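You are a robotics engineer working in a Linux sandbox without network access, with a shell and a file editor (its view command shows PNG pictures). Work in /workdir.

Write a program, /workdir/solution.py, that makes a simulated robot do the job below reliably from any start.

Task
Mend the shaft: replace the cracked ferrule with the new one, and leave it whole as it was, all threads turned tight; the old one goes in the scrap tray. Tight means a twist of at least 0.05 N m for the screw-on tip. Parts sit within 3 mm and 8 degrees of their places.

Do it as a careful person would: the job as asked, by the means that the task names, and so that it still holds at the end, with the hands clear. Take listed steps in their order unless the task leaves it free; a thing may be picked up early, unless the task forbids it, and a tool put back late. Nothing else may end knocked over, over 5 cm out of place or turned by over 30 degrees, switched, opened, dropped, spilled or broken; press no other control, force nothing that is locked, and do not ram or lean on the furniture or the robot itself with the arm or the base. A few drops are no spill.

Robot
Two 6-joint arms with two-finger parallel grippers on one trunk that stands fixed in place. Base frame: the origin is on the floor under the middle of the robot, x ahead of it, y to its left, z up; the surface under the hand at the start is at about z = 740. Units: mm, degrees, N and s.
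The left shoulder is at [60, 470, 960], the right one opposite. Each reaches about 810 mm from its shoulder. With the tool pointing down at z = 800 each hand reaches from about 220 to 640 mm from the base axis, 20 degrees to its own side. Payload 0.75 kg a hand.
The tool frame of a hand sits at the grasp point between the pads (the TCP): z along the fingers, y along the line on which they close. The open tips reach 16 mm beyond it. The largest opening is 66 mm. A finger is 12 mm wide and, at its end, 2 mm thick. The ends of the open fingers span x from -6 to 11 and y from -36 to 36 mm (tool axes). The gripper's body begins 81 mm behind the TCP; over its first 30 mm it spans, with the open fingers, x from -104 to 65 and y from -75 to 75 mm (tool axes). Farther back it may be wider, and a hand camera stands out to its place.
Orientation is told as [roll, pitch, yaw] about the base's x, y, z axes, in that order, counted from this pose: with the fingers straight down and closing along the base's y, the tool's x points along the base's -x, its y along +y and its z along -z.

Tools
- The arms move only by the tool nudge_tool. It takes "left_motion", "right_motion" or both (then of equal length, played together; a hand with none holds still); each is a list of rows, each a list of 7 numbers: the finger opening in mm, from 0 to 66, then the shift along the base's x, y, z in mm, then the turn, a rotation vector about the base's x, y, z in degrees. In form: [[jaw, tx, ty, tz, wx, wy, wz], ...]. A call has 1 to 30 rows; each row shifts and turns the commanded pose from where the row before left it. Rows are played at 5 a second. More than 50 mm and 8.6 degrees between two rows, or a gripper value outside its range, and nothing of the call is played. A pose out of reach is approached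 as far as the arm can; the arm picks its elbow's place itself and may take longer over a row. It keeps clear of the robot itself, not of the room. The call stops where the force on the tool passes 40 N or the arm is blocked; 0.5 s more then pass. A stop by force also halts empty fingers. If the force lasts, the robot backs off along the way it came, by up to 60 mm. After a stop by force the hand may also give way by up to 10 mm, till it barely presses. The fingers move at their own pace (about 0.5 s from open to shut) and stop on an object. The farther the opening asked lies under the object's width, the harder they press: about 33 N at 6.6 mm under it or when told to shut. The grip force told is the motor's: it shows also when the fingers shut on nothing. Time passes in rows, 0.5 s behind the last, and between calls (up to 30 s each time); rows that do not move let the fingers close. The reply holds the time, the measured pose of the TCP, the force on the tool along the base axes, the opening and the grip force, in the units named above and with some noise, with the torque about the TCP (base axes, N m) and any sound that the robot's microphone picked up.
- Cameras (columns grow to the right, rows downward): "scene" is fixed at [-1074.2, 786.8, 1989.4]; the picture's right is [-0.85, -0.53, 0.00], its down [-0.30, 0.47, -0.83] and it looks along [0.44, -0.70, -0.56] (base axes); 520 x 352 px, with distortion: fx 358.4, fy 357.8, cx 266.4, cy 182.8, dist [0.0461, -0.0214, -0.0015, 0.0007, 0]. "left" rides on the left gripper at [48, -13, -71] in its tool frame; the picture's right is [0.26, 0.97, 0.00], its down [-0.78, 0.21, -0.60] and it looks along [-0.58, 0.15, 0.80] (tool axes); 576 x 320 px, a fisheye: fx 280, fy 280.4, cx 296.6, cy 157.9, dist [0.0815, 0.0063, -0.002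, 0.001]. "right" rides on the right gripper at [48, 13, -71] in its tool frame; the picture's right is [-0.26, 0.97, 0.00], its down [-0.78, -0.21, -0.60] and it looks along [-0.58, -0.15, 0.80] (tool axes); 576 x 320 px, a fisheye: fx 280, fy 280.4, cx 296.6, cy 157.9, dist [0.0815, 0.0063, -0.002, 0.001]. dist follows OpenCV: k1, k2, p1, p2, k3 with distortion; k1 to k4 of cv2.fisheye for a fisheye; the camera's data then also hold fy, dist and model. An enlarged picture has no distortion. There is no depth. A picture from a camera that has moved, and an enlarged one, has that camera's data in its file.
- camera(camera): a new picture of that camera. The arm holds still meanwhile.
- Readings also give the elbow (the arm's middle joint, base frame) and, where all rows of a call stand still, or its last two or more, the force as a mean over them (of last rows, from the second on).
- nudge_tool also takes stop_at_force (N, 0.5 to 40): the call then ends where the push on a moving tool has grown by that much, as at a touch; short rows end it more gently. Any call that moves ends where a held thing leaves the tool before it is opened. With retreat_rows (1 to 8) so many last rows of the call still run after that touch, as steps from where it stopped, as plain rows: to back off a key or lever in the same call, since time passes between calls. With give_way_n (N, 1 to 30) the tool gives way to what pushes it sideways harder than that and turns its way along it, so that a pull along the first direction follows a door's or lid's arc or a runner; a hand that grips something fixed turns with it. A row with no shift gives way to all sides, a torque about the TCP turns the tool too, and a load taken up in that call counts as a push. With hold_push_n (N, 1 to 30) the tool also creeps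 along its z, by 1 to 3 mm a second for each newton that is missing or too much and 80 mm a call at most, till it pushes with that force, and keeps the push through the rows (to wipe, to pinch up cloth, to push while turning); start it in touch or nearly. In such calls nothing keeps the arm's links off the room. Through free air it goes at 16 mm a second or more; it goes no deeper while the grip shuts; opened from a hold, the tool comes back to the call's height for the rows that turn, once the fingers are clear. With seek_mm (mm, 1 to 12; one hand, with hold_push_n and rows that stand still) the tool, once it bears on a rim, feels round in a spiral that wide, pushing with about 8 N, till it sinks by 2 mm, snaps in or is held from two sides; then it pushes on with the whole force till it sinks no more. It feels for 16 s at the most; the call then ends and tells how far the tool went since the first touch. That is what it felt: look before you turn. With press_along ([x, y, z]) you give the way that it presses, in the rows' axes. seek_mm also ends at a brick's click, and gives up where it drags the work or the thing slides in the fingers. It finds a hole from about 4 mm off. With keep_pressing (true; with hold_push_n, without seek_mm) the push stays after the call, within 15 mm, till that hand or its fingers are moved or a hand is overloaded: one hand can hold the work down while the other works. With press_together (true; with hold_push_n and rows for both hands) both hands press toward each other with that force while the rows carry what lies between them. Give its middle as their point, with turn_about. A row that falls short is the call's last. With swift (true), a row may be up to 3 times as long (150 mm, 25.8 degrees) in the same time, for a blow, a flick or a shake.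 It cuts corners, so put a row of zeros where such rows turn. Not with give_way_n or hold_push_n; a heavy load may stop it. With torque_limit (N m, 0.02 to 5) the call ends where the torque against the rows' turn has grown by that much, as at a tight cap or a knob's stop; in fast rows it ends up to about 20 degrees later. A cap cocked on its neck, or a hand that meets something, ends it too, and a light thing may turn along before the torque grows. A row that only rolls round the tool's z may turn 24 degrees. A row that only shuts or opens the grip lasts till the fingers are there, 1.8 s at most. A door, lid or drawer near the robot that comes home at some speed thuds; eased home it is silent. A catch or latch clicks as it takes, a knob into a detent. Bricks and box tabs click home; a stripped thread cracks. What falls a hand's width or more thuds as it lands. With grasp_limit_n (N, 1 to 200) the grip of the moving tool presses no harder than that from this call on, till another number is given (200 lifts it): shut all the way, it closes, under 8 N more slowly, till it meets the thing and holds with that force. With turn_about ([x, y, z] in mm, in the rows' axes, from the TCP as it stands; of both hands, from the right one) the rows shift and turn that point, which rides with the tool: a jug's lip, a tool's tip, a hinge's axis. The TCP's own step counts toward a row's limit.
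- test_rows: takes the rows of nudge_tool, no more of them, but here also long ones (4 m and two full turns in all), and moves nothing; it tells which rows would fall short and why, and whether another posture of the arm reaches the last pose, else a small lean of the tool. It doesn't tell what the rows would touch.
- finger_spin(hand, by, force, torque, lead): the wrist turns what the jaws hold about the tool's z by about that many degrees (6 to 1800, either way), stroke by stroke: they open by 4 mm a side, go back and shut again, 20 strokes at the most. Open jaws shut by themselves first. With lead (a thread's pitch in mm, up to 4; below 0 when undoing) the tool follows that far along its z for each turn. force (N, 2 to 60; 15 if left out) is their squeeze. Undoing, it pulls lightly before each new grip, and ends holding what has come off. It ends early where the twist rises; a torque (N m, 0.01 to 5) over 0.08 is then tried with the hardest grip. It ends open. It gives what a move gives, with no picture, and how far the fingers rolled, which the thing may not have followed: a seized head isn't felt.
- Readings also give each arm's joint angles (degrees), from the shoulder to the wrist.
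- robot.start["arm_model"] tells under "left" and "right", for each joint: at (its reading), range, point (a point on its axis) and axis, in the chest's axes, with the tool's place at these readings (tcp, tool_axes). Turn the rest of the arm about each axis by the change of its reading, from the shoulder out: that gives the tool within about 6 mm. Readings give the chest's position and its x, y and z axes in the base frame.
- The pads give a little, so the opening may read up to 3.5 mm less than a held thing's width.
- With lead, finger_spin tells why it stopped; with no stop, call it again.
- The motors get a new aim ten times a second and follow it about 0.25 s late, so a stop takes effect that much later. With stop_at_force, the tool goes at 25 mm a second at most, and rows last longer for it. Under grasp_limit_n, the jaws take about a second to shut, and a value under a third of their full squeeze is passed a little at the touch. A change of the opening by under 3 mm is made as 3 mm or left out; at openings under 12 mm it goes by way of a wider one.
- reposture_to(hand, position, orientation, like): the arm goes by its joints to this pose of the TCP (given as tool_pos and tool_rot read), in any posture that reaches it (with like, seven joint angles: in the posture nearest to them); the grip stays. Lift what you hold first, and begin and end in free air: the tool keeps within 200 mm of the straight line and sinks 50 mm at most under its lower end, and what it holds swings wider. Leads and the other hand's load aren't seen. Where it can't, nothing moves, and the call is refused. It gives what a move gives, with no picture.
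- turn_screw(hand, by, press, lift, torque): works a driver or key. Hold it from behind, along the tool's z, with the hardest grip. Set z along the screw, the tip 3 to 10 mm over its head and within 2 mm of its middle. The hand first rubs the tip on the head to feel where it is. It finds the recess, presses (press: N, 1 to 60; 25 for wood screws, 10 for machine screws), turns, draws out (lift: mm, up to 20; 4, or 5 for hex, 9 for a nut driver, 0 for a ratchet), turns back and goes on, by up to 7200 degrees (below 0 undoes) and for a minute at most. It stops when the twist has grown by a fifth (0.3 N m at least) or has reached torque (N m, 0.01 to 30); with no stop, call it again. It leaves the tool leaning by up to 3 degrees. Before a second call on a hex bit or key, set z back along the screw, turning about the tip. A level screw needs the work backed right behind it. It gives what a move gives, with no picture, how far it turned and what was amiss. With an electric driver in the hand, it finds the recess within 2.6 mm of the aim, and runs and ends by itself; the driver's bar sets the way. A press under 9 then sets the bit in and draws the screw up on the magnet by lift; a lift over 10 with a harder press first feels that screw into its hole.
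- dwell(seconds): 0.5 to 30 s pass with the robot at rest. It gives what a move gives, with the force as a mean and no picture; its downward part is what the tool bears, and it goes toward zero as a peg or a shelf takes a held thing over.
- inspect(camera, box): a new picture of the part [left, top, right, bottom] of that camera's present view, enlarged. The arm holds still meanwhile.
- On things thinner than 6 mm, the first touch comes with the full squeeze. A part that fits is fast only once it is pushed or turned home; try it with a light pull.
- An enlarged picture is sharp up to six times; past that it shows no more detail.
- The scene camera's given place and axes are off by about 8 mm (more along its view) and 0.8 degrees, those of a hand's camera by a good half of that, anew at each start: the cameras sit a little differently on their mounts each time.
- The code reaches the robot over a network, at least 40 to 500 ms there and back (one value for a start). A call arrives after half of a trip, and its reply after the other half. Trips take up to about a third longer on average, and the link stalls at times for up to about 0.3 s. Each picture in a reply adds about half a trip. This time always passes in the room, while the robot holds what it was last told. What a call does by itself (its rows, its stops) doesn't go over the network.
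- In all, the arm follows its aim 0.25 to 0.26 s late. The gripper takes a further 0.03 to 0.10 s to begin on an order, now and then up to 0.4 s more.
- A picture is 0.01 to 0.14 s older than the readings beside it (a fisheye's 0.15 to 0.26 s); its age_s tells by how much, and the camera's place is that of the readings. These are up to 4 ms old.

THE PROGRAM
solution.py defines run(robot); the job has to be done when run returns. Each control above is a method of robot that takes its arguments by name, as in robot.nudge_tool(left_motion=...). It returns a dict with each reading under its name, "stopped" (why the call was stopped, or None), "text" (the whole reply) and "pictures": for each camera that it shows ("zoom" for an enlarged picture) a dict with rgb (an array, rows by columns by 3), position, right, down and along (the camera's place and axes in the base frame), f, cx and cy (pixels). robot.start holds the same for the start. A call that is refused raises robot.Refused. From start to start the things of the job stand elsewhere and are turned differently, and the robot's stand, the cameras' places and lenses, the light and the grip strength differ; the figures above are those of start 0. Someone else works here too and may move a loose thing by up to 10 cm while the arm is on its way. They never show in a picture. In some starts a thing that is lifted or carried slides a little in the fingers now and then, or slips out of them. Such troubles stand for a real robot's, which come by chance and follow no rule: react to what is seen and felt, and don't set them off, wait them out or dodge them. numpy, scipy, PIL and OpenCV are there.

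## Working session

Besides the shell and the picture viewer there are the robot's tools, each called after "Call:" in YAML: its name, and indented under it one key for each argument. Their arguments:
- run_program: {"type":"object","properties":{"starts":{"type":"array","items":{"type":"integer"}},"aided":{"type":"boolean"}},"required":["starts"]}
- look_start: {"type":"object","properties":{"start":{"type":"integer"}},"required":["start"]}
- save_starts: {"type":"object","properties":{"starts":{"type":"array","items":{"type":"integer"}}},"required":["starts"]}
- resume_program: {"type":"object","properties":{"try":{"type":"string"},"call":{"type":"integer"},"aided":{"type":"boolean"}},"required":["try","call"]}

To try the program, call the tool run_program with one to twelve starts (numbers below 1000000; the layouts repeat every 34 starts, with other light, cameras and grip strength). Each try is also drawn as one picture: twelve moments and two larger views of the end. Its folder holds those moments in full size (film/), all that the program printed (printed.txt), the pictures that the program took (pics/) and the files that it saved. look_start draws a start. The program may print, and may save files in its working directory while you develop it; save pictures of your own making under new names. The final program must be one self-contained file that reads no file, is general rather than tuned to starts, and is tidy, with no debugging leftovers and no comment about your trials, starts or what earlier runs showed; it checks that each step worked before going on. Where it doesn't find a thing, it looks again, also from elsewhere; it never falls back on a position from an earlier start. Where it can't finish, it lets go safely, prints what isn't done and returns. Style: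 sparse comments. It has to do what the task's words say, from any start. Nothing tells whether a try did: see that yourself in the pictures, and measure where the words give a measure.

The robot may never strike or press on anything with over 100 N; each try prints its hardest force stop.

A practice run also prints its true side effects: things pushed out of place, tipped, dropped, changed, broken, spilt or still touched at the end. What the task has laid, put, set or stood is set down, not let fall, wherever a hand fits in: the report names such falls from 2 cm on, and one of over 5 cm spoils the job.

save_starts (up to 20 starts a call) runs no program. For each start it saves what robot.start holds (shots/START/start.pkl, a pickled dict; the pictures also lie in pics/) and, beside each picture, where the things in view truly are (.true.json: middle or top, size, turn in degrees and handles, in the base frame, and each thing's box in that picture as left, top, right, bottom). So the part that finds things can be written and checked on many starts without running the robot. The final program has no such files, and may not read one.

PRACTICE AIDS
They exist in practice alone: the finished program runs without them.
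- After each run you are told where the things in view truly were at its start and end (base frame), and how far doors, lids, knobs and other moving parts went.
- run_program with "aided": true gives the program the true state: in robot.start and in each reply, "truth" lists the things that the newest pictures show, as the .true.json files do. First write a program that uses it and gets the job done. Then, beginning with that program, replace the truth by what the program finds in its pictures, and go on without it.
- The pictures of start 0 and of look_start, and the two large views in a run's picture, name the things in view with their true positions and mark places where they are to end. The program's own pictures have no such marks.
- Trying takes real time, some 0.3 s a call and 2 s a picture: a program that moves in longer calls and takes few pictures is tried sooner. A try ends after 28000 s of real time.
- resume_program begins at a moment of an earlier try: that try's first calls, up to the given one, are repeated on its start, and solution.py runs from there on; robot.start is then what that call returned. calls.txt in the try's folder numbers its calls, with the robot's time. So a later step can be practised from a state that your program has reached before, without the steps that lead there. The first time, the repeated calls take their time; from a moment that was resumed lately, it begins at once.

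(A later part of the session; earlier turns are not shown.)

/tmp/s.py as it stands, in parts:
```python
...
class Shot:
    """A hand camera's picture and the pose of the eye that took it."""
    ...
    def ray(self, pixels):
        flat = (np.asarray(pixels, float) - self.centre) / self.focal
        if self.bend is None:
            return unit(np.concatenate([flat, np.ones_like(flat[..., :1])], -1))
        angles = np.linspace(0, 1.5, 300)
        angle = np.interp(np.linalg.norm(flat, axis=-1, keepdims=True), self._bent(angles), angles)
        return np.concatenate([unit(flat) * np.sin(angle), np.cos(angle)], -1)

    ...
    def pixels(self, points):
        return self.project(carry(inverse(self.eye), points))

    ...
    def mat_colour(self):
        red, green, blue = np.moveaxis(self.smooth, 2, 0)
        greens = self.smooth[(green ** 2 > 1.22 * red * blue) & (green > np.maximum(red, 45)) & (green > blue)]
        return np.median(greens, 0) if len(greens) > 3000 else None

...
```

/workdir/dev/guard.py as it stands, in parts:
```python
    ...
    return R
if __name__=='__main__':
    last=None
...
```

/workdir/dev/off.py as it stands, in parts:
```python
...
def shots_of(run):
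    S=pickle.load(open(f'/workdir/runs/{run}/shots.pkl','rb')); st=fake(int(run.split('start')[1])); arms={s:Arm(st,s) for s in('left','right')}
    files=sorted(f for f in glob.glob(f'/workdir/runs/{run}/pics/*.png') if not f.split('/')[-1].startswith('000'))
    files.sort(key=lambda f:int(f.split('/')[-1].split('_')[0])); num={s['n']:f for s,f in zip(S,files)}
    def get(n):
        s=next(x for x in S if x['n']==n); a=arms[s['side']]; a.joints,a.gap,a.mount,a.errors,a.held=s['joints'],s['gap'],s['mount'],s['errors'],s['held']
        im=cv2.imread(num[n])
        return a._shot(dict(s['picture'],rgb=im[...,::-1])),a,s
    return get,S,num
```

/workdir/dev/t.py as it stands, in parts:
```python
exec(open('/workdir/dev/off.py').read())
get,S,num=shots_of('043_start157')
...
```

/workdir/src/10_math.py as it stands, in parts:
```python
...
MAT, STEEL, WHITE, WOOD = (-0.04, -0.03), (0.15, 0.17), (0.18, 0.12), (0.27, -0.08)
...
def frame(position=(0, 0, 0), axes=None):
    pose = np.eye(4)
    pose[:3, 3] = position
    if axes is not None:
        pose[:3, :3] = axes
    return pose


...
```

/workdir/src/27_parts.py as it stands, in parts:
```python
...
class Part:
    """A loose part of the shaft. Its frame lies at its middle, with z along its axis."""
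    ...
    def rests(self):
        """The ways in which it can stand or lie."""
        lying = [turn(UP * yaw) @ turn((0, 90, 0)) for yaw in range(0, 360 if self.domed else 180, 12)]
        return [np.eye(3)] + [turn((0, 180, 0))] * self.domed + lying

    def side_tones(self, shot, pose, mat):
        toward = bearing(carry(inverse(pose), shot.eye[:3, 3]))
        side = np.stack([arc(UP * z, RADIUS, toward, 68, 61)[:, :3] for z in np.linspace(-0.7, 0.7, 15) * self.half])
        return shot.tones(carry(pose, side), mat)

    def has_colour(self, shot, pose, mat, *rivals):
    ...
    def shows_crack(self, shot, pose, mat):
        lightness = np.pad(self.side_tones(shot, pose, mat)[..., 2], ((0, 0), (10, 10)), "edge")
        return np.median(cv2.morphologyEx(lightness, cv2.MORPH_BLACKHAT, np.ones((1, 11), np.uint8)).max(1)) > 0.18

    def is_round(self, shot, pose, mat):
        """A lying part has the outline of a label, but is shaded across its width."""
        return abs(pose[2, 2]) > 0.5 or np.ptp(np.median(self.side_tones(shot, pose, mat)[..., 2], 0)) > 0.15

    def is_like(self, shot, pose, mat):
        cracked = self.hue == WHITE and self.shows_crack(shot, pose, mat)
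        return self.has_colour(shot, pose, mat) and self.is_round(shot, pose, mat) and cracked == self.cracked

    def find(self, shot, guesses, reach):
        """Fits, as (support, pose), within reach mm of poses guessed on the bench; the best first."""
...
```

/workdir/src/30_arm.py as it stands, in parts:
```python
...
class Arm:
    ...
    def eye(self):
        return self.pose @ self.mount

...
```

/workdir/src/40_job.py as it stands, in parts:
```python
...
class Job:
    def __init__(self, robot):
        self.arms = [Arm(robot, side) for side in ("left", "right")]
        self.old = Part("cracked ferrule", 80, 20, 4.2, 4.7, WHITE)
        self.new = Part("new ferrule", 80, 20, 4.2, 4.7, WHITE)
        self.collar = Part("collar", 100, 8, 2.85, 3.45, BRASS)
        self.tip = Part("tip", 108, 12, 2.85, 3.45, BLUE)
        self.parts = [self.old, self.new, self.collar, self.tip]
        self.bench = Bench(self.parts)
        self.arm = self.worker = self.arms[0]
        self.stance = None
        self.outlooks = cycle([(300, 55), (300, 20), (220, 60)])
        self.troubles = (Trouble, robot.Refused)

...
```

View /tmp/searches.png

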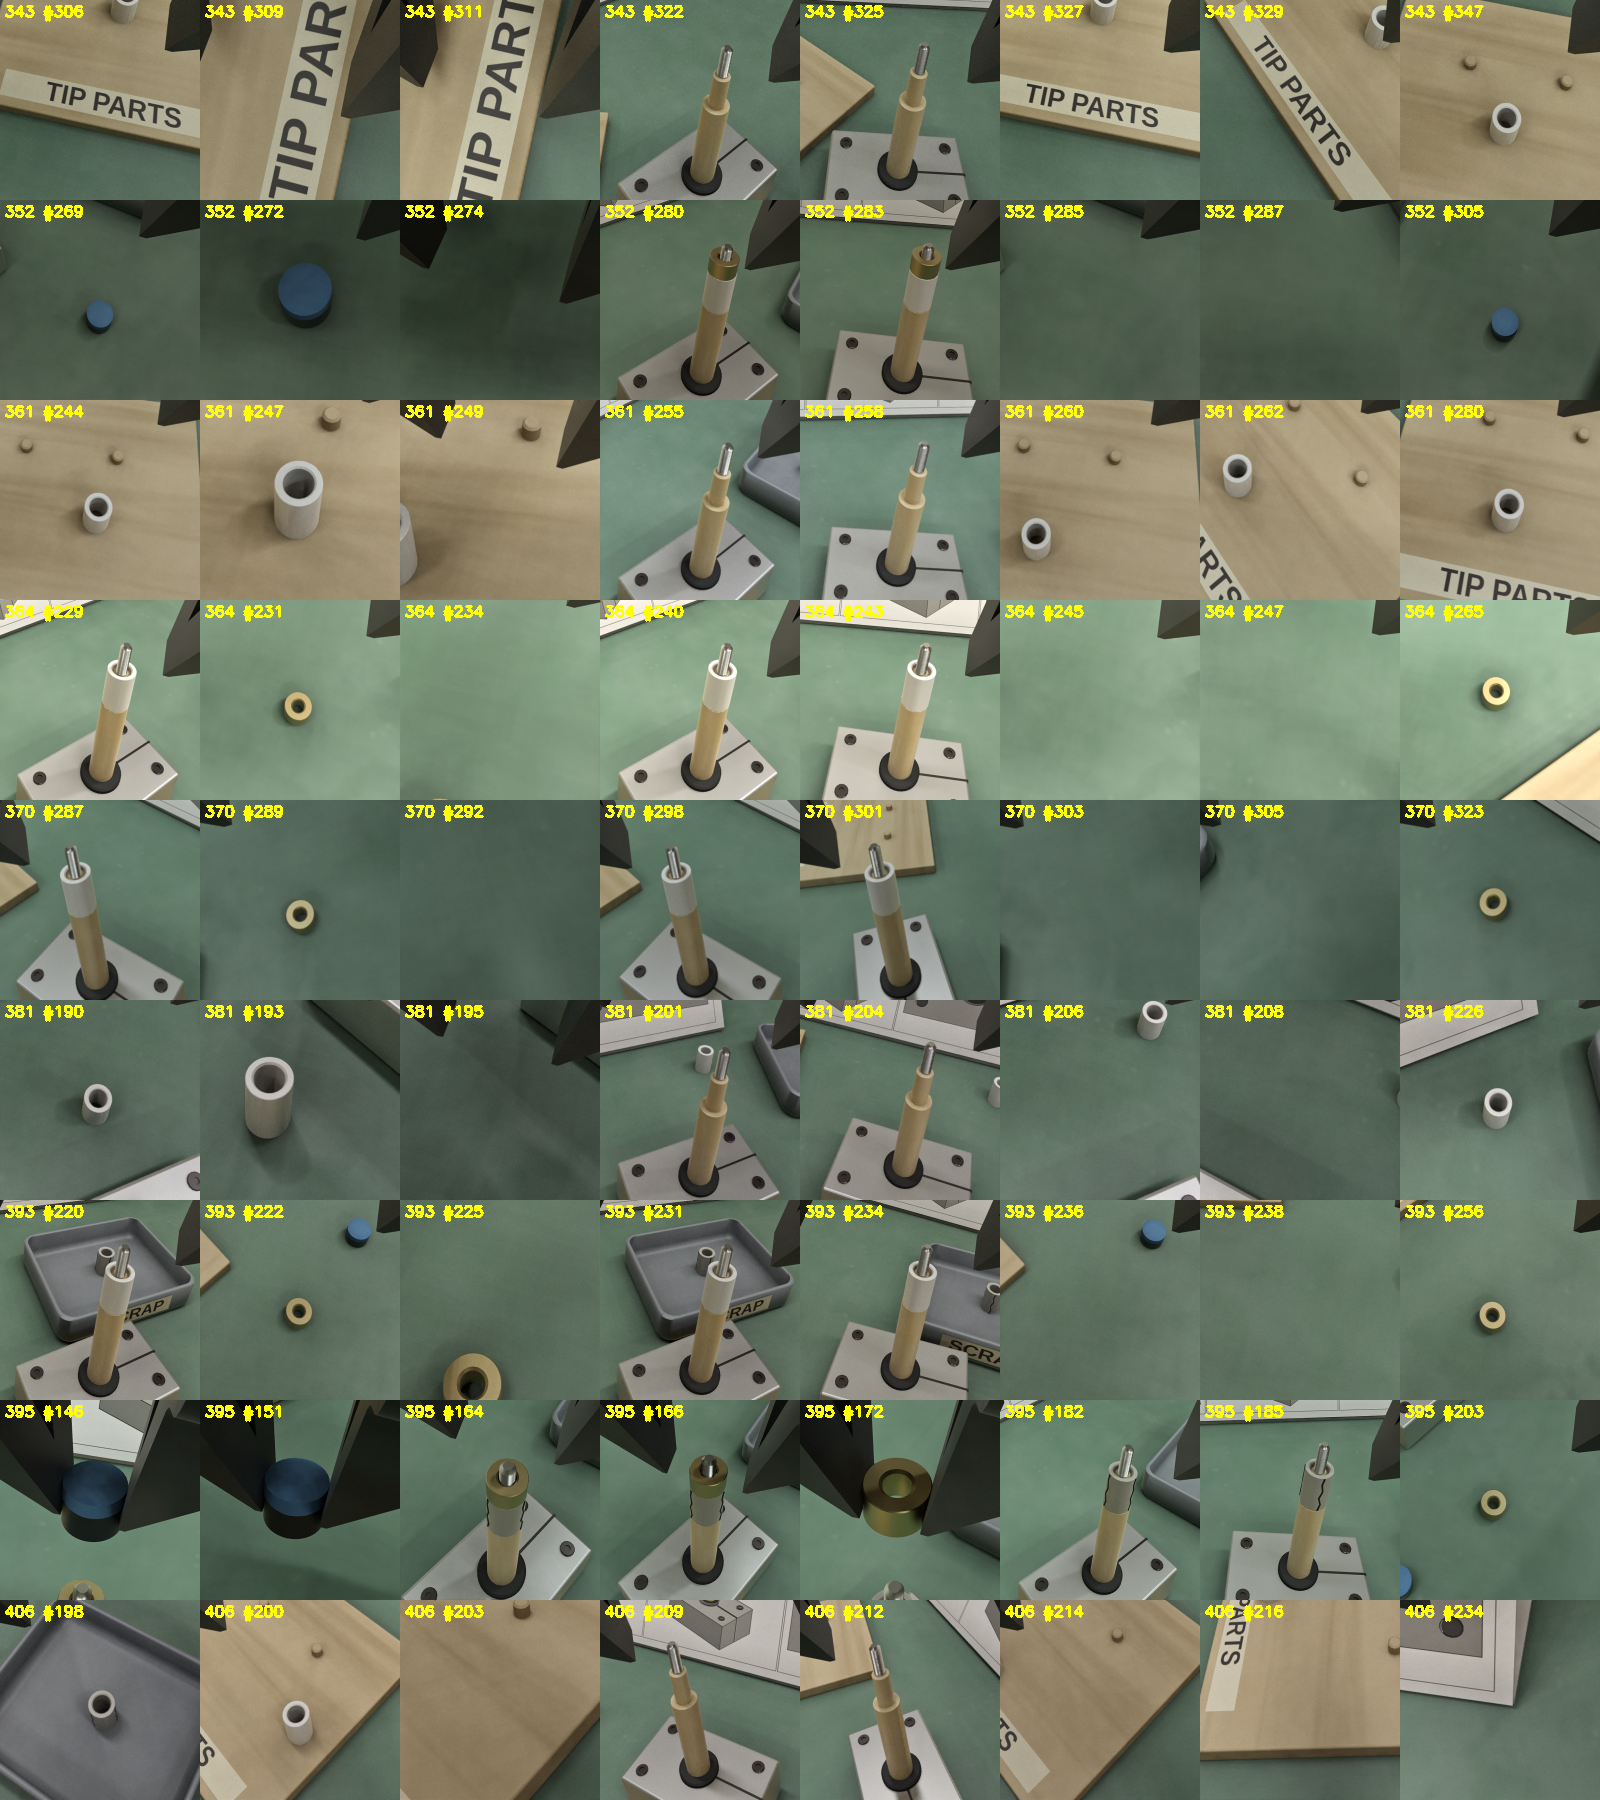

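```bash
cd /workdir && cat src/27_parts.py && sed -n '/def pick/,/def put_away/p' src/40_job.py && python3 - <<'E'
import glob,os,cv2,numpy as np
r='054_start343'
L=[l.split() for l in open('runs/'+r+'/calls.txt')]
pc=[int(l[0]) for l in L if l[3] in('camera','inspect')]
fs=[f for f in sorted(glob.glob('runs/'+r+'/pics/*.png')) if not os.path.basename(f).startswith('000')]
z=[(k,f) for k,f in zip(pc,fs) if 'zoom' in f and 245<k<315]
ts=[]
for k,f in z:
    print(k,f)
    im=cv2.imread(f)[::-1,::-1]; s=250/max(im.shape[:2]); im=cv2.resize(im,None,fx=s,fy=s,interpolation=cv2.INTER_AREA)
    t=np.zeros((250,250,3),np.uint8); t[:im.shape[0],:im.shape[1]]=im[:250,:250]
    cv2.putText(t,'#%d'%k,(4,16),0,0.5,(0,255,255),2); ts.append(t)
while len(ts)%6: ts.append(ts[0]*0)
cv2.imwrite('/tmp/s343.png',np.vstack([np.hstack(ts[i:i+6]) for i in range(0,len(ts),6)]))
E
```

```text
# ---------------------------------------------------------------- parts

class Part:
    """A loose part of the shaft. Its frame lies at its middle, with z along its axis."""

    def __init__(self, name, seat, height, bore, mouth, hue):
        self.name, self.seat, self.half = name, seat, height / 2
        self.bore, self.mouth, self.hue = bore, mouth, hue
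        self.domed = hue == BLUE
        self.cracked = "cracked" in name
        self.pose, self.mounted = None, False
        self.reaches = []

    def failures(self, point, axes=None):
        """How often the hand has reached for it at this point in vain, turned about so or in any way."""
        return sum(norm((place - point)[:2]) < 12 and (axes is None or norm(turn_vector(axes.T @ tried)) < 40)
                   for place, tried in self.reaches)

    def edges(self, eye):
        toward, end = bearing(eye), 1 if eye[2] > 0 else -1
        aslant = norm(eye[:2]) / norm(eye)
        bevel = 0.0 if self.domed else 0.2
        rims = (bevel - self.half, self.half - (DOME_HEIGHT if self.domed else bevel))
        far, near = rims[::end]
        face = UP * (near + end * bevel)
        dome_shows = self.domed and end > 0
        edges = [arc(UP * near, RADIUS, toward, 80, 16)]
        if aslant < 0.96 and self.hue == BRASS:
            edges.append(arc(face, RADIUS - bevel, toward, 80, 12))
        if aslant < (0.91 if dome_shows else 0.992):
            edges.append(arc(face, RADIUS - bevel, toward + 180, 75, 26))
        if aslant < 0.96 and not dome_shows:
            edges += [arc(face, self.mouth, 0, 180, 16),
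                      arc(face - UP * end * (self.mouth - self.bore), self.bore, toward + 180, 90, 14)]
        if aslant > 0.12:
            edges += [flanks(eye, RADIUS, *rims, int(2 + 2.2 * self.half * aslant)),
                      arc(UP * far, RADIUS, toward, 70, 18)]
        if aslant > 0.12 and self.domed:
            edges += [arc(UP * TIP_SEAM, RADIUS, toward, 70, 14), dome_edges(eye, self.half)]
        return np.vstack(edges)

    def edges_on_stud(self, eye):
        return self.edges(eye) if self.domed else unhidden(self.edges(eye), eye, 2.7, 0, 30)

    def outline(self, pose, margin=0.0):
        return carry(pose, np.vstack([arc(UP * end * (self.half + margin), RADIUS + margin, 0, 180, 12)[:, :3]
                                      for end in (-1, 1)]))

    def depth(self, axes):
        """How far its lowest point lies under its middle."""
        return self.half * abs(axes[2, 2]) + RADIUS * norm(axes[:2, 2])

    def foot(self):
        return self.pose[2, 3] - self.depth(self.pose) - TABLE

    def is_threaded(self):
        """Whether it is the tip, with half its thread or more on the stud."""
        return self.domed and self.mounted and self.foot() < (self.seat + STUD_TOP) / 2

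    def rests(self):
        """The ways in which it can stand or lie."""
        lying = [turn(UP * yaw) @ turn((0, 90, 0)) for yaw in range(0, 360 if self.domed else 180, 12)]
        return [np.eye(3)] + [turn((0, 180, 0))] * self.domed + lying

    def side_tones(self, shot, pose, mat):
        toward = bearing(carry(inverse(pose), shot.eye[:3, 3]))
        side = np.stack([arc(UP * z, RADIUS, toward, 68, 61)[:, :3] for z in np.linspace(-0.7, 0.7, 15) * self.half])
        return shot.tones(carry(pose, side), mat)

    def has_colour(self, shot, pose, mat, *rivals):
        facing = unit(carry(inverse(pose), shot.eye[:3, 3]))[2]
        if self.hue != BRASS and (facing if self.domed else abs(facing)) > 0.6:  # a brass end glares
            end = arc(UP * np.sign(facing) * (self.half - self.domed), 5.5, 0, 180, 30)[None, :, :3]
            tones = shot.tones(carry(pose, end), mat)
        else:
            tones = self.side_tones(shot, pose, mat)[10:14, 15:-15]
        seen = np.median(tones, (0, 1))[:2]
        return self.hue == min((BLUE, BRASS, WHITE, MAT, *rivals), key=lambda hue: norm(seen - hue))

    def shows_crack(self, shot, pose, mat):
        lightness = np.pad(self.side_tones(shot, pose, mat)[..., 2], ((0, 0), (10, 10)), "edge")
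        return np.median(cv2.morphologyEx(lightness, cv2.MORPH_BLACKHAT, np.ones((1, 11), np.uint8)).max(1)) > 0.18

    def is_round(self, shot, pose, mat):
        """A lying part has the outline of a label, but is shaded across its width."""
        return abs(pose[2, 2]) > 0.5 or np.ptp(np.median(self.side_tones(shot, pose, mat)[..., 2], 0)) > 0.15

    def is_like(self, shot, pose, mat):
        cracked = self.hue == WHITE and self.shows_crack(shot, pose, mat)
        return self.has_colour(shot, pose, mat) and self.is_round(shot, pose, mat) and cracked == self.cracked

    def find(self, shot, guesses, reach):
        """Fits, as (support, pose), within reach mm of poses guessed on the bench; the best first."""
        back = inverse(shot.eye)
        scale = shot.focal[0] / norm(carry(back, guesses[0][:3, 3]))
        fits = []
        for slid in search_edges(shot, self.edges, [back @ guess for guess in guesses], reach * scale,
                                 keep=min(2 * len(guesses), 6), shrink=int(np.clip(scale / 2.5, 1, 4))):
            slid = shot.eye @ slid
            axes = levelled(slid[:3, :3])
            leeway = (6, 6, 6, 0.05 if abs(axes[2, 2]) > 0.5 else 8, 0.05, 0.05)
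            seen, support = fit_edges(shot, self.edges, back @ frame(slid[:3, 3], axes), leeway)
            pose = shot.eye @ seen
            fits.append((support, frame(pose[:3, 3], levelled(pose[:3, :3]))))
        return sorted(fits, key=lambda fit: -fit[0])


def levelled(axes):
    """The nearest way of standing or lying."""
    tilt = 90 * round(tilt_of(axes) / 90)
    return turn(UP * bearing(axes[:, 2]) * (tilt == 90)) @ turn((0, tilt, 0))


    def pick(self, part, tool):
        """Take a part from the bench, steering by the camera on the way down."""
        arm = self.arm
        part.reaches.append((part.pose[:3, 3], tool[:3, :3]))
        grip = inverse(part.pose) @ tool
        height = 2 * part.depth(part.pose) + 7
        self.go(backed(tool, APPROACH), max(GRIP_OPENING, span_of(part, inverse(grip)) + 10))
        self.see_loose(part)
        arm.glide(backed(part.pose @ grip, height), 15)
        self.see_loose(part)
        arm.glide(backed(part.pose @ grip, height - 3), 3, rest=2)
        arm.glide(backed(part.pose @ grip, 2.5), 5)
        self.close_in(part, part.pose @ grip)
        self.shut(part)
        self.hold(part)
        self.rise()
        self.see_held()

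    def set_down(self, tool, point):
        arm, part = self.arm, self.arm.load
        self.go(raised(tool, 20))
        self.see_held()
        tool = raised(tool, point[2] + part.depth(tool @ arm.held) - (tool @ arm.held)[2, 3])
        arm.glide(raised(tool, 5), 3)
        self.lower(tool, 1.5, 6)
        self.let_go()
        arm.glide(raised(arm.pose, 22), 6)

    def put_away(self, into_tray=False):
249 runs/054_start343/pics/289_zoom.png
251 runs/054_start343/pics/291_zoom.png
254 runs/054_start343/pics/295_zoom.png
256 runs/054_start343/pics/297_zoom.png
261 runs/054_start343/pics/302_zoom.png
264 runs/054_start343/pics/305_zoom.png
266 runs/054_start343/pics/307_zoom.png
269 runs/054_start343/pics/311_zoom.png
271 runs/054_start343/pics/313_zoom.png
280 runs/054_start343/pics/322_zoom.png
283 runs/054_start343/pics/325_zoom.png
285 runs/054_start343/pics/328_zoom.png
288 runs/054_start343/pics/331_zoom.png
290 runs/054_start343/pics/333_zoom.png
301 runs/054_start343/pics/345_zoom.png
304 runs/054_start343/pics/348_zoom.png
306 runs/054_start343/pics/350_zoom.png
309 runs/054_start343/pics/354_zoom.png
311 runs/054_start343/pics/356_zoom.png
```

View /tmp/s343.png

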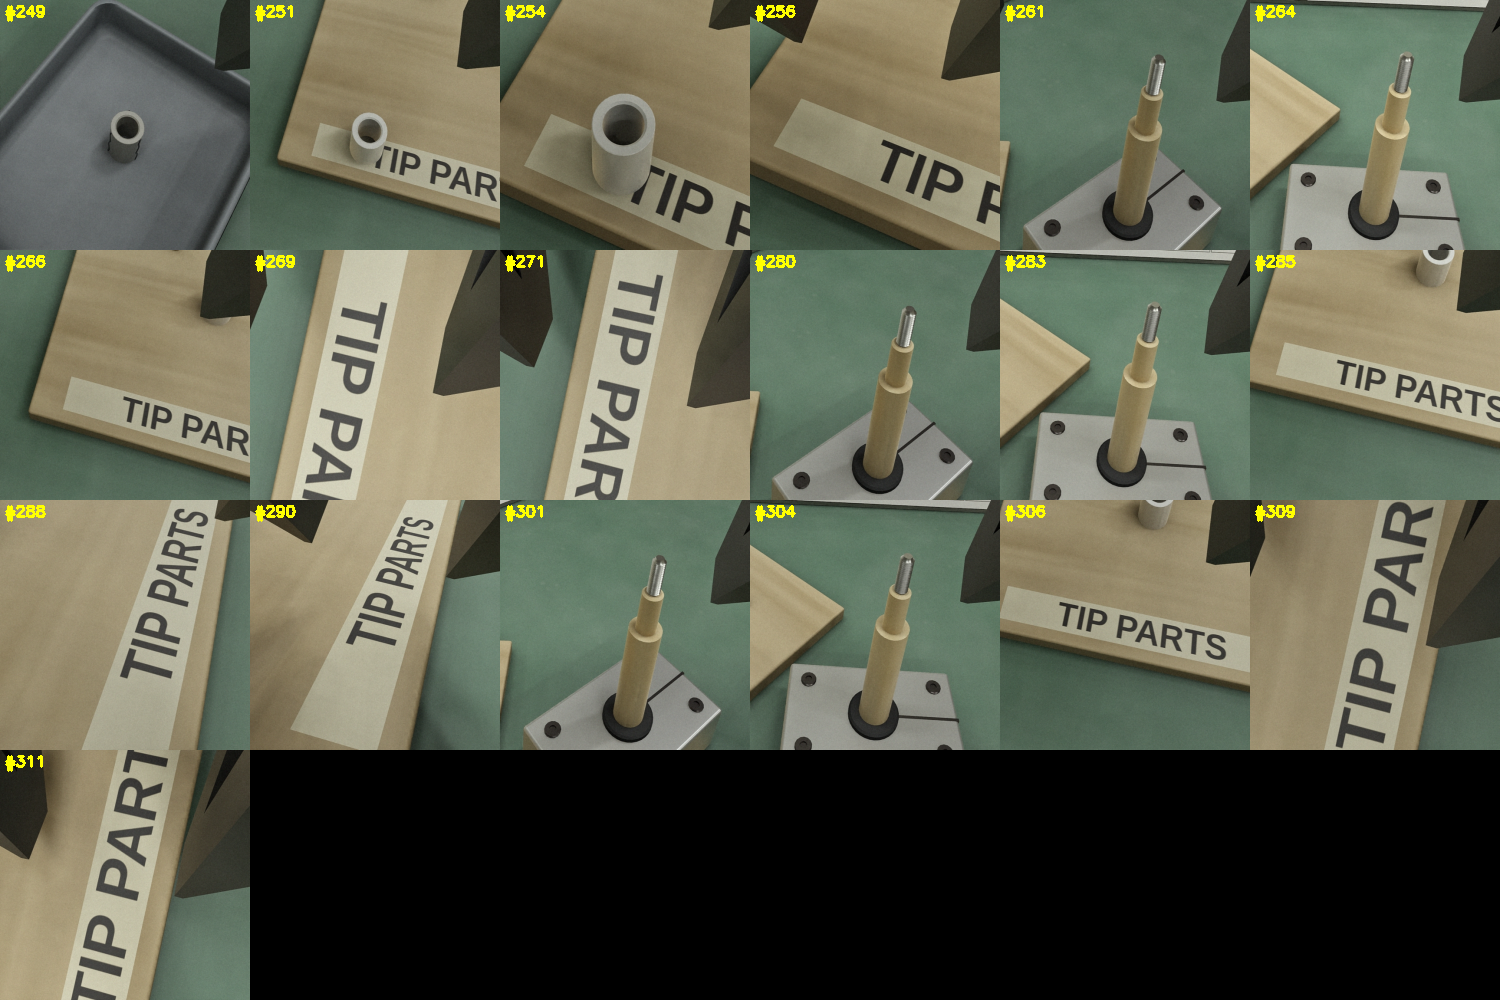

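```bash
cd /workdir && cat dev/off.py | head -50; sed -n 1,62p src/20_vision.py; cat runs/054_start343/pics/307_zoom.json; grep -n "EXAM" -A12 dev/dbg.py | head -50; grep -h "EXAM" runs/052_start232/log.txt | head -20
```

```text
import pickle,glob,types,numpy as np
np.set_printoptions(precision=2,suppress=True,linewidth=200)
for _f in sorted(glob.glob('/workdir/src/*.py')): exec(compile(open(_f).read(),_f,'exec'))
def fake(s): return types.SimpleNamespace(start=pickle.load(open(f'/workdir/shots/{s%34}/start.pkl','rb')))
def shots_of(run):
    S=pickle.load(open(f'/workdir/runs/{run}/shots.pkl','rb')); st=fake(int(run.split('start')[1])); arms={s:Arm(st,s) for s in('left','right')}
    files=sorted(f for f in glob.glob(f'/workdir/runs/{run}/pics/*.png') if not f.split('/')[-1].startswith('000'))
    files.sort(key=lambda f:int(f.split('/')[-1].split('_')[0])); num={s['n']:f for s,f in zip(S,files)}
    def get(n):
        s=next(x for x in S if x['n']==n); a=arms[s['side']]; a.joints,a.gap,a.mount,a.errors,a.held=s['joints'],s['gap'],s['mount'],s['errors'],s['held']
        im=cv2.imread(num[n])
        return a._shot(dict(s['picture'],rgb=im[...,::-1])),a,s
    return get,S,num
# ---------------------------------------------------------------- pictures

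class Shot:
    """A hand camera's picture and the pose of the eye that took it."""

    def __init__(self, picture, eye):
        self.rgb = np.asarray(picture["rgb"])[..., :3].astype(np.float32)
        self.smooth = cv2.GaussianBlur(self.rgb, (0, 0), 1.0)
        self.focal = np.array([picture["f"], picture.get("fy", picture["f"])])
        self.centre = np.array([picture["cx"], picture["cy"]])
        self.bend = np.array(picture["dist"]) if picture.get("model") == "fisheye" else None
        self.size = np.array(self.rgb.shape[1::-1])
        self.clear = np.ones(self.rgb.shape[:2], np.uint8)
        self.eye = eye

    def _bent(self, angle):
        return angle * (1 + sum(k * angle ** (2 * i + 2) for i, k in enumerate(self.bend[:4])))

    def project(self, points):
        flat, depth = points[..., :2], points[..., 2:]
        if self.bend is None:
            return flat / np.maximum(depth, 1.0) * self.focal + self.centre
        spread = np.maximum(np.linalg.norm(flat, axis=-1, keepdims=True), 1e-9)
        return flat / spread * self._bent(np.arctan2(spread, depth)) * self.focal + self.centre

    def ray(self, pixels):
        flat = (np.asarray(pixels, float) - self.centre) / self.focal
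        if self.bend is None:
            return unit(np.concatenate([flat, np.ones_like(flat[..., :1])], -1))
        angles = np.linspace(0, 1.5, 300)
        angle = np.interp(np.linalg.norm(flat, axis=-1, keepdims=True), self._bent(angles), angles)
        return np.concatenate([unit(flat) * np.sin(angle), np.cos(angle)], -1)

    def shows(self, pixels):
        inside = ((pixels > 2) & (pixels < self.size - 3)).all(-1)
        at = np.clip(pixels, 0, self.size - 1).astype(int)
        return inside & (self.clear[at[..., 1], at[..., 0]] > 0)

    def colours(self, pixels):
        grid = np.asarray(pixels, np.float32)
        rows = grid.reshape(-1, grid.shape[-2], 2)
        found = cv2.remap(self.smooth, rows, None, cv2.INTER_LINEAR, borderMode=cv2.BORDER_REPLICATE)
        return found.reshape(*grid.shape[:-1], 3)

    def pixels(self, points):
        return self.project(carry(inverse(self.eye), points))

    def tones(self, points, mat):
        """Redness, blueness and lightness at these points, against the mat's colour."""
        red, green, blue = np.moveaxis(np.log((self.colours(self.pixels(points)) + 4) / (mat + 4)), -1, 0)
        return np.stack([red - green, blue - green, green], -1).astype(np.float32)

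    def mat_colour(self):
        red, green, blue = np.moveaxis(self.smooth, 2, 0)
        greens = self.smooth[(green ** 2 > 1.22 * red * blue) & (green > np.maximum(red, 45)) & (green > blue)]
        return np.median(greens, 0) if len(greens) > 3000 else None

    def cover(self, points, margin):
        outline = cv2.convexHull(np.clip(self.pixels(points), -9000, 9000).astype(np.int32))
        cv2.fillConvexPoly(self.clear, outline, 0)
        cv2.polylines(self.clear, [outline], True, 0, 2 * margin + 1)

{"position": [422.2, 223.6, 980.4], "right": [0.3493, 0.933, -0.0859], "down": [0.7294, -0.2131, 0.6502], "along": [0.5883, -0.2897, -0.755], "f": 1291.9, "cx": 410.1, "cy": 807.8, "age_s": 0.221}
```

```bash
cd /workdir && cat > dev/label.py <<'E'
exec(open('/workdir/dev/off.py').read())
import json,os,sys
from multiprocessing import Pool
cv2.setNumThreads(1)
def load(f):
    j=json.load(open(f[:-4]+'.json')); eye=np.eye(4); eye[:3,:3]=Rotation.from_matrix(np.array([j['right'],j['down'],j['along']]).T).as_matrix(); eye[:3,3]=j['position']
    return Shot(dict(j,rgb=cv2.imread(f)[...,::-1]),eye)
def one(r):
    out=[]; part=Part("new ferrule",80,20,4.2,4.7,WHITE); mat=None
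    fs=sorted(glob.glob(r+'/pics/*.png'),key=lambda f:int(os.path.basename(f).split('_')[0]))
    for f in fs:
        if 'scene' in f or not os.path.exists(f[:-4]+'.json'): continue
        if 'zoom' not in f:
            m=load(f).mat_colour(); mat=m if m is not None else mat; continue
        j=json.load(open(f[:-4]+'.json'))
        if mat is None or not 900<j['f']<1700 or j['position'][2]<940: continue
        s=load(f); d=s.eye[:3,:3]@s.ray(s.size/2)
        if d[2]>-0.6: continue
        p=s.eye[:3,3]+d*(755-s.eye[2,3])/d[2]
        for sup,pose in part.find(s,[frame(p,a) for a in part.rests()],26):
            if sup>0.55 and abs(pose[2,2])<0.5 and part.has_colour(s,pose,mat):
                t=part.side_tones(s,pose,mat)[...,2]; c=s.pixels(pose[:3,3]).astype(int)
                im=cv2.getRectSubPix(np.ascontiguousarray(s.rgb[...,::-1].astype(np.uint8)),(170,170),tuple(map(float,c)))
                out.append((f,sup,t,bool(part.is_round(s,pose,mat)),bool(part.shows_crack(s,pose,mat)),im))
    return out
if __name__=='__main__':
    runs=[r for r in sorted(glob.glob('runs/*')) if int(r[5:8])>=25]
    with Pool(2) as P: res=sum(P.map(one,runs,1),[])
    pickle.dump(res,open('/tmp/label.pkl','wb')); print(len(runs),len(res))
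E
OMP_NUM_THREADS=1 OPENBLAS_NUM_THREADS=1 timeout 560 python3 dev/label.py
```

```text
176 968
```

```bash
cd /workdir && python3 - <<'E'
import pickle,numpy as np,cv2
R=pickle.load(open('/tmp/label.pkl','rb'))
seen=set(); A=[]
for f,sup,t,rnd,cr,im in R:
    if rnd and sup>0.58 and (f,cr) not in seen:
        seen.add((f,cr)); A.append((float(np.percentile(np.ptp(t,axis=0),50)),float(np.percentile(np.ptp(t,axis=0),75)),sup,cr,f,im))
A.sort(key=lambda a:a[0]); print(len(A))
ts=[]
for u,u2,sup,cr,f,im in A:
    t=cv2.resize(im,(110,110),interpolation=cv2.INTER_AREA)
    cv2.putText(t,'%.2f %.2f'%(u,u2),(2,12),0,0.45,(0,255,255),1); cv2.putText(t,'s%.2f %s'%(sup,'C' if cr else ''),(2,105),0,0.45,(0,255,255),1); ts.append(t)
if len(ts)>168: ts=[ts[int(i)] for i in np.linspace(0,len(ts)-1,168)]
while len(ts)%14: ts.append(ts[0]*0)
cv2.imwrite('/tmp/label.png',np.vstack([np.hstack(ts[i:i+14]) for i in range(0,len(ts),14)]))
E
```

```text
226
```

View /tmp/label.png

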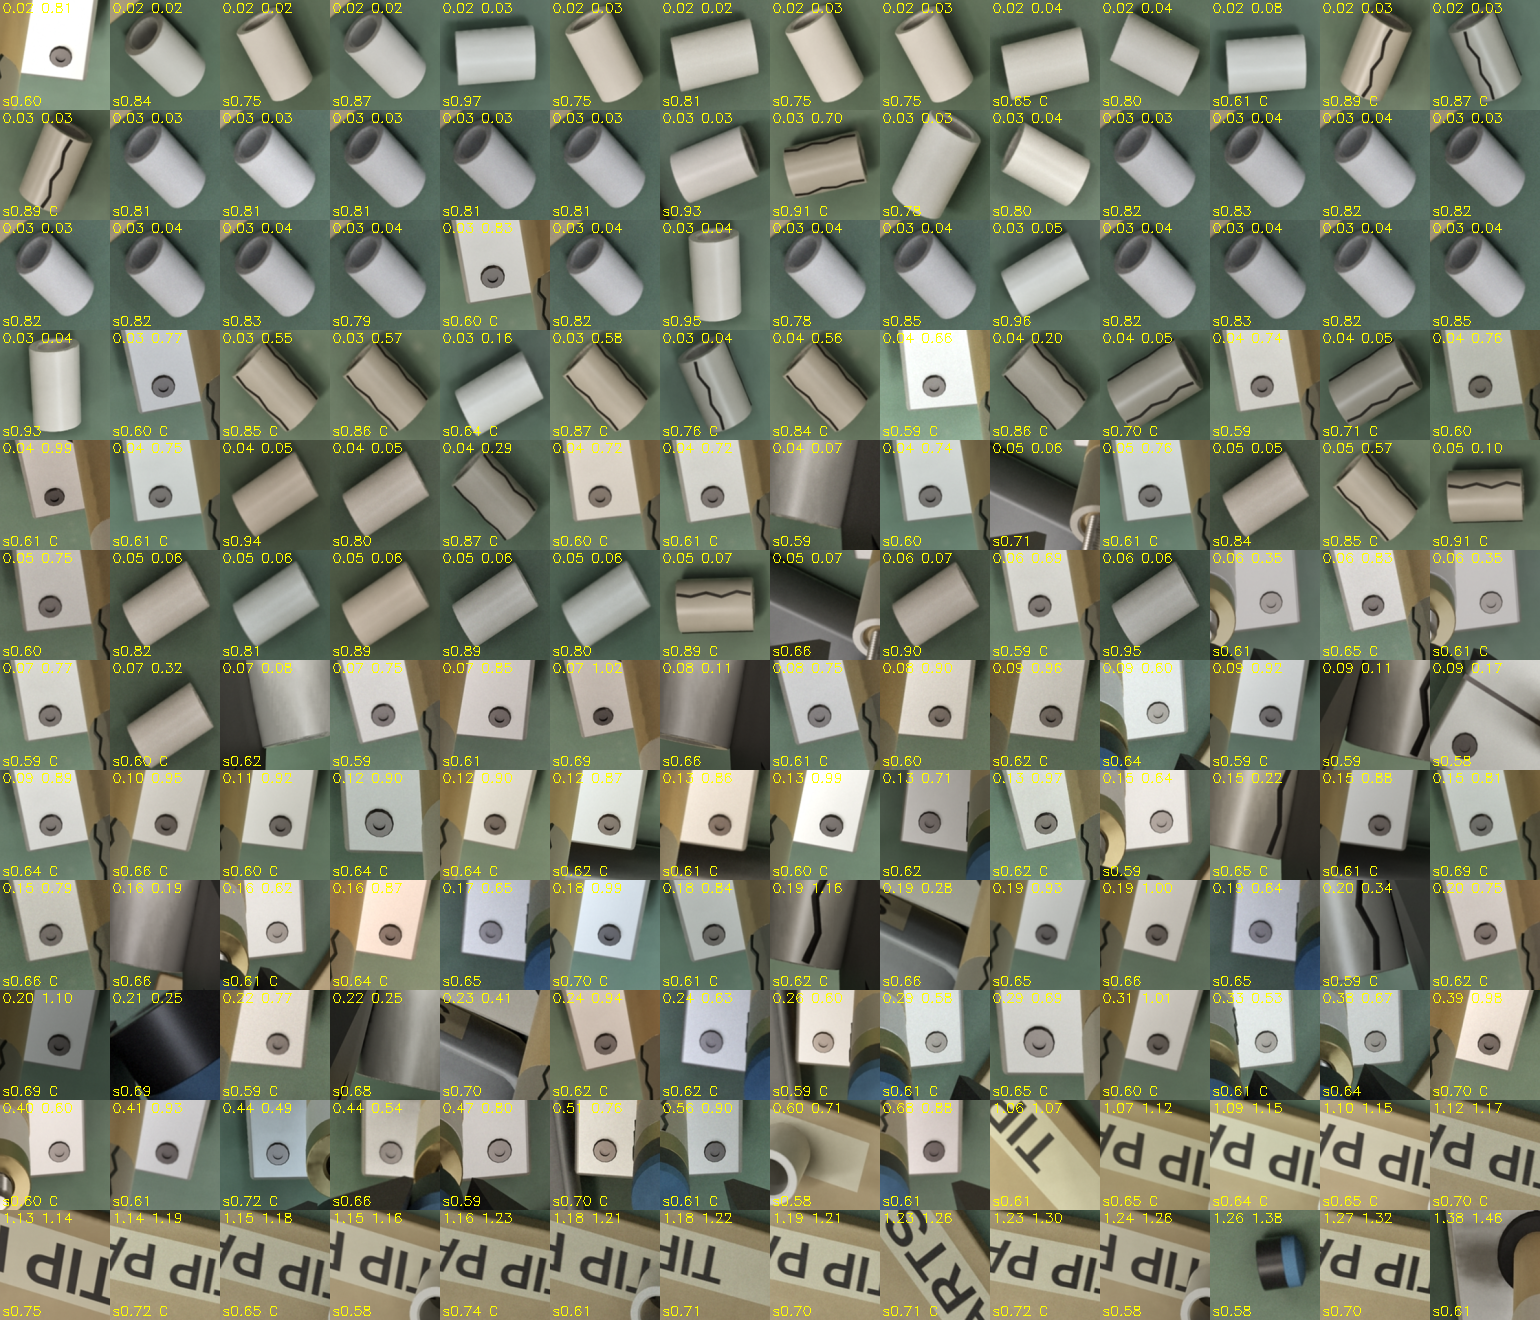

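```bash
cd /workdir && python3 - <<'E'
p='src/27_parts.py'; s=open(p).read()
old='''        """A lying part has the outline of a label, but is shaded across its width."""
        return abs(pose[2, 2]) > 0.5 or np.ptp(np.median(self.side_tones(shot, pose, mat)[..., 2], 0)) > 0.15
'''
new='''        """A lying part has the outline of a label, but is shaded across its width and bears no print."""
        lightness = self.side_tones(shot, pose, mat)[..., 2]
        printed = self.hue == WHITE and np.median(np.ptp(lightness, 0)) > 0.5
        return abs(pose[2, 2]) > 0.5 or np.ptp(np.median(lightness, 0)) > 0.15 and not printed
'''
assert s.count(old)==1; open(p,'w').write(s.replace(old,new))
E
cat src/*.py > solution.py && python3 -m py_compile solution.py && awk 'length>120' solution.py | wc -l && diff keep/solution054.py solution.py; python3 - <<'E'
__name__='x'
exec(open('/workdir/dev/label.py').read())
part=Part("new ferrule",80,20,4.2,4.7,WHITE)
d='/workdir/runs/054_start343/pics/'
mat=np.median([m for m in (load(f).mat_colour() for f in sorted(glob.glob(d+'2[78]*_left.png'))) if m is not None],0)
for n in (291,307,328,350):
    s=load(d+'%d_zoom.png'%n); r=s.eye[:3,:3]@s.ray(s.size/2); p=s.eye[:3,3]+r*(757-s.eye[2,3])/r[2]
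    print(n,[(round(sup,2),'up' if abs(pose[2,2])>.5 else 'lying',bool(part.is_like(s,pose,mat))) for sup,pose in part.find(s,[frame(p,a) for a in part.rests()],22) if sup>0.5])
E
```

```text
0
553,554c553,556
<         """A lying part has the outline of a label, but is shaded across its width."""
<         return abs(pose[2, 2]) > 0.5 or np.ptp(np.median(self.side_tones(shot, pose, mat)[..., 2], 0)) > 0.15
---
>         """A lying part has the outline of a label, but is shaded across its width and bears no print."""
>         lightness = self.side_tones(shot, pose, mat)[..., 2]
>         printed = self.hue == WHITE and np.median(np.ptp(lightness, 0)) > 0.5
>         return abs(pose[2, 2]) > 0.5 or np.ptp(np.median(lightness, 0)) > 0.15 and not printed
291 [(0.78, 'up', True), (0.77, 'up', True), (0.76, 'up', True), (0.65, 'lying', False), (0.58, 'lying', False)]
307 [(0.74, 'lying', False), (0.71, 'lying', False), (0.7, 'lying', False), (0.7, 'lying', False), (0.66, 'lying', False), (0.61, 'lying', False)]
328 [(0.71, 'lying', False), (0.7, 'lying', False), (0.69, 'lying', False), (0.61, 'lying', False), (0.6, 'lying', False), (0.57, 'lying', False)]
350 [(0.72, 'lying', False), (0.71, 'lying', False), (0.56, 'lying', False)]
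```

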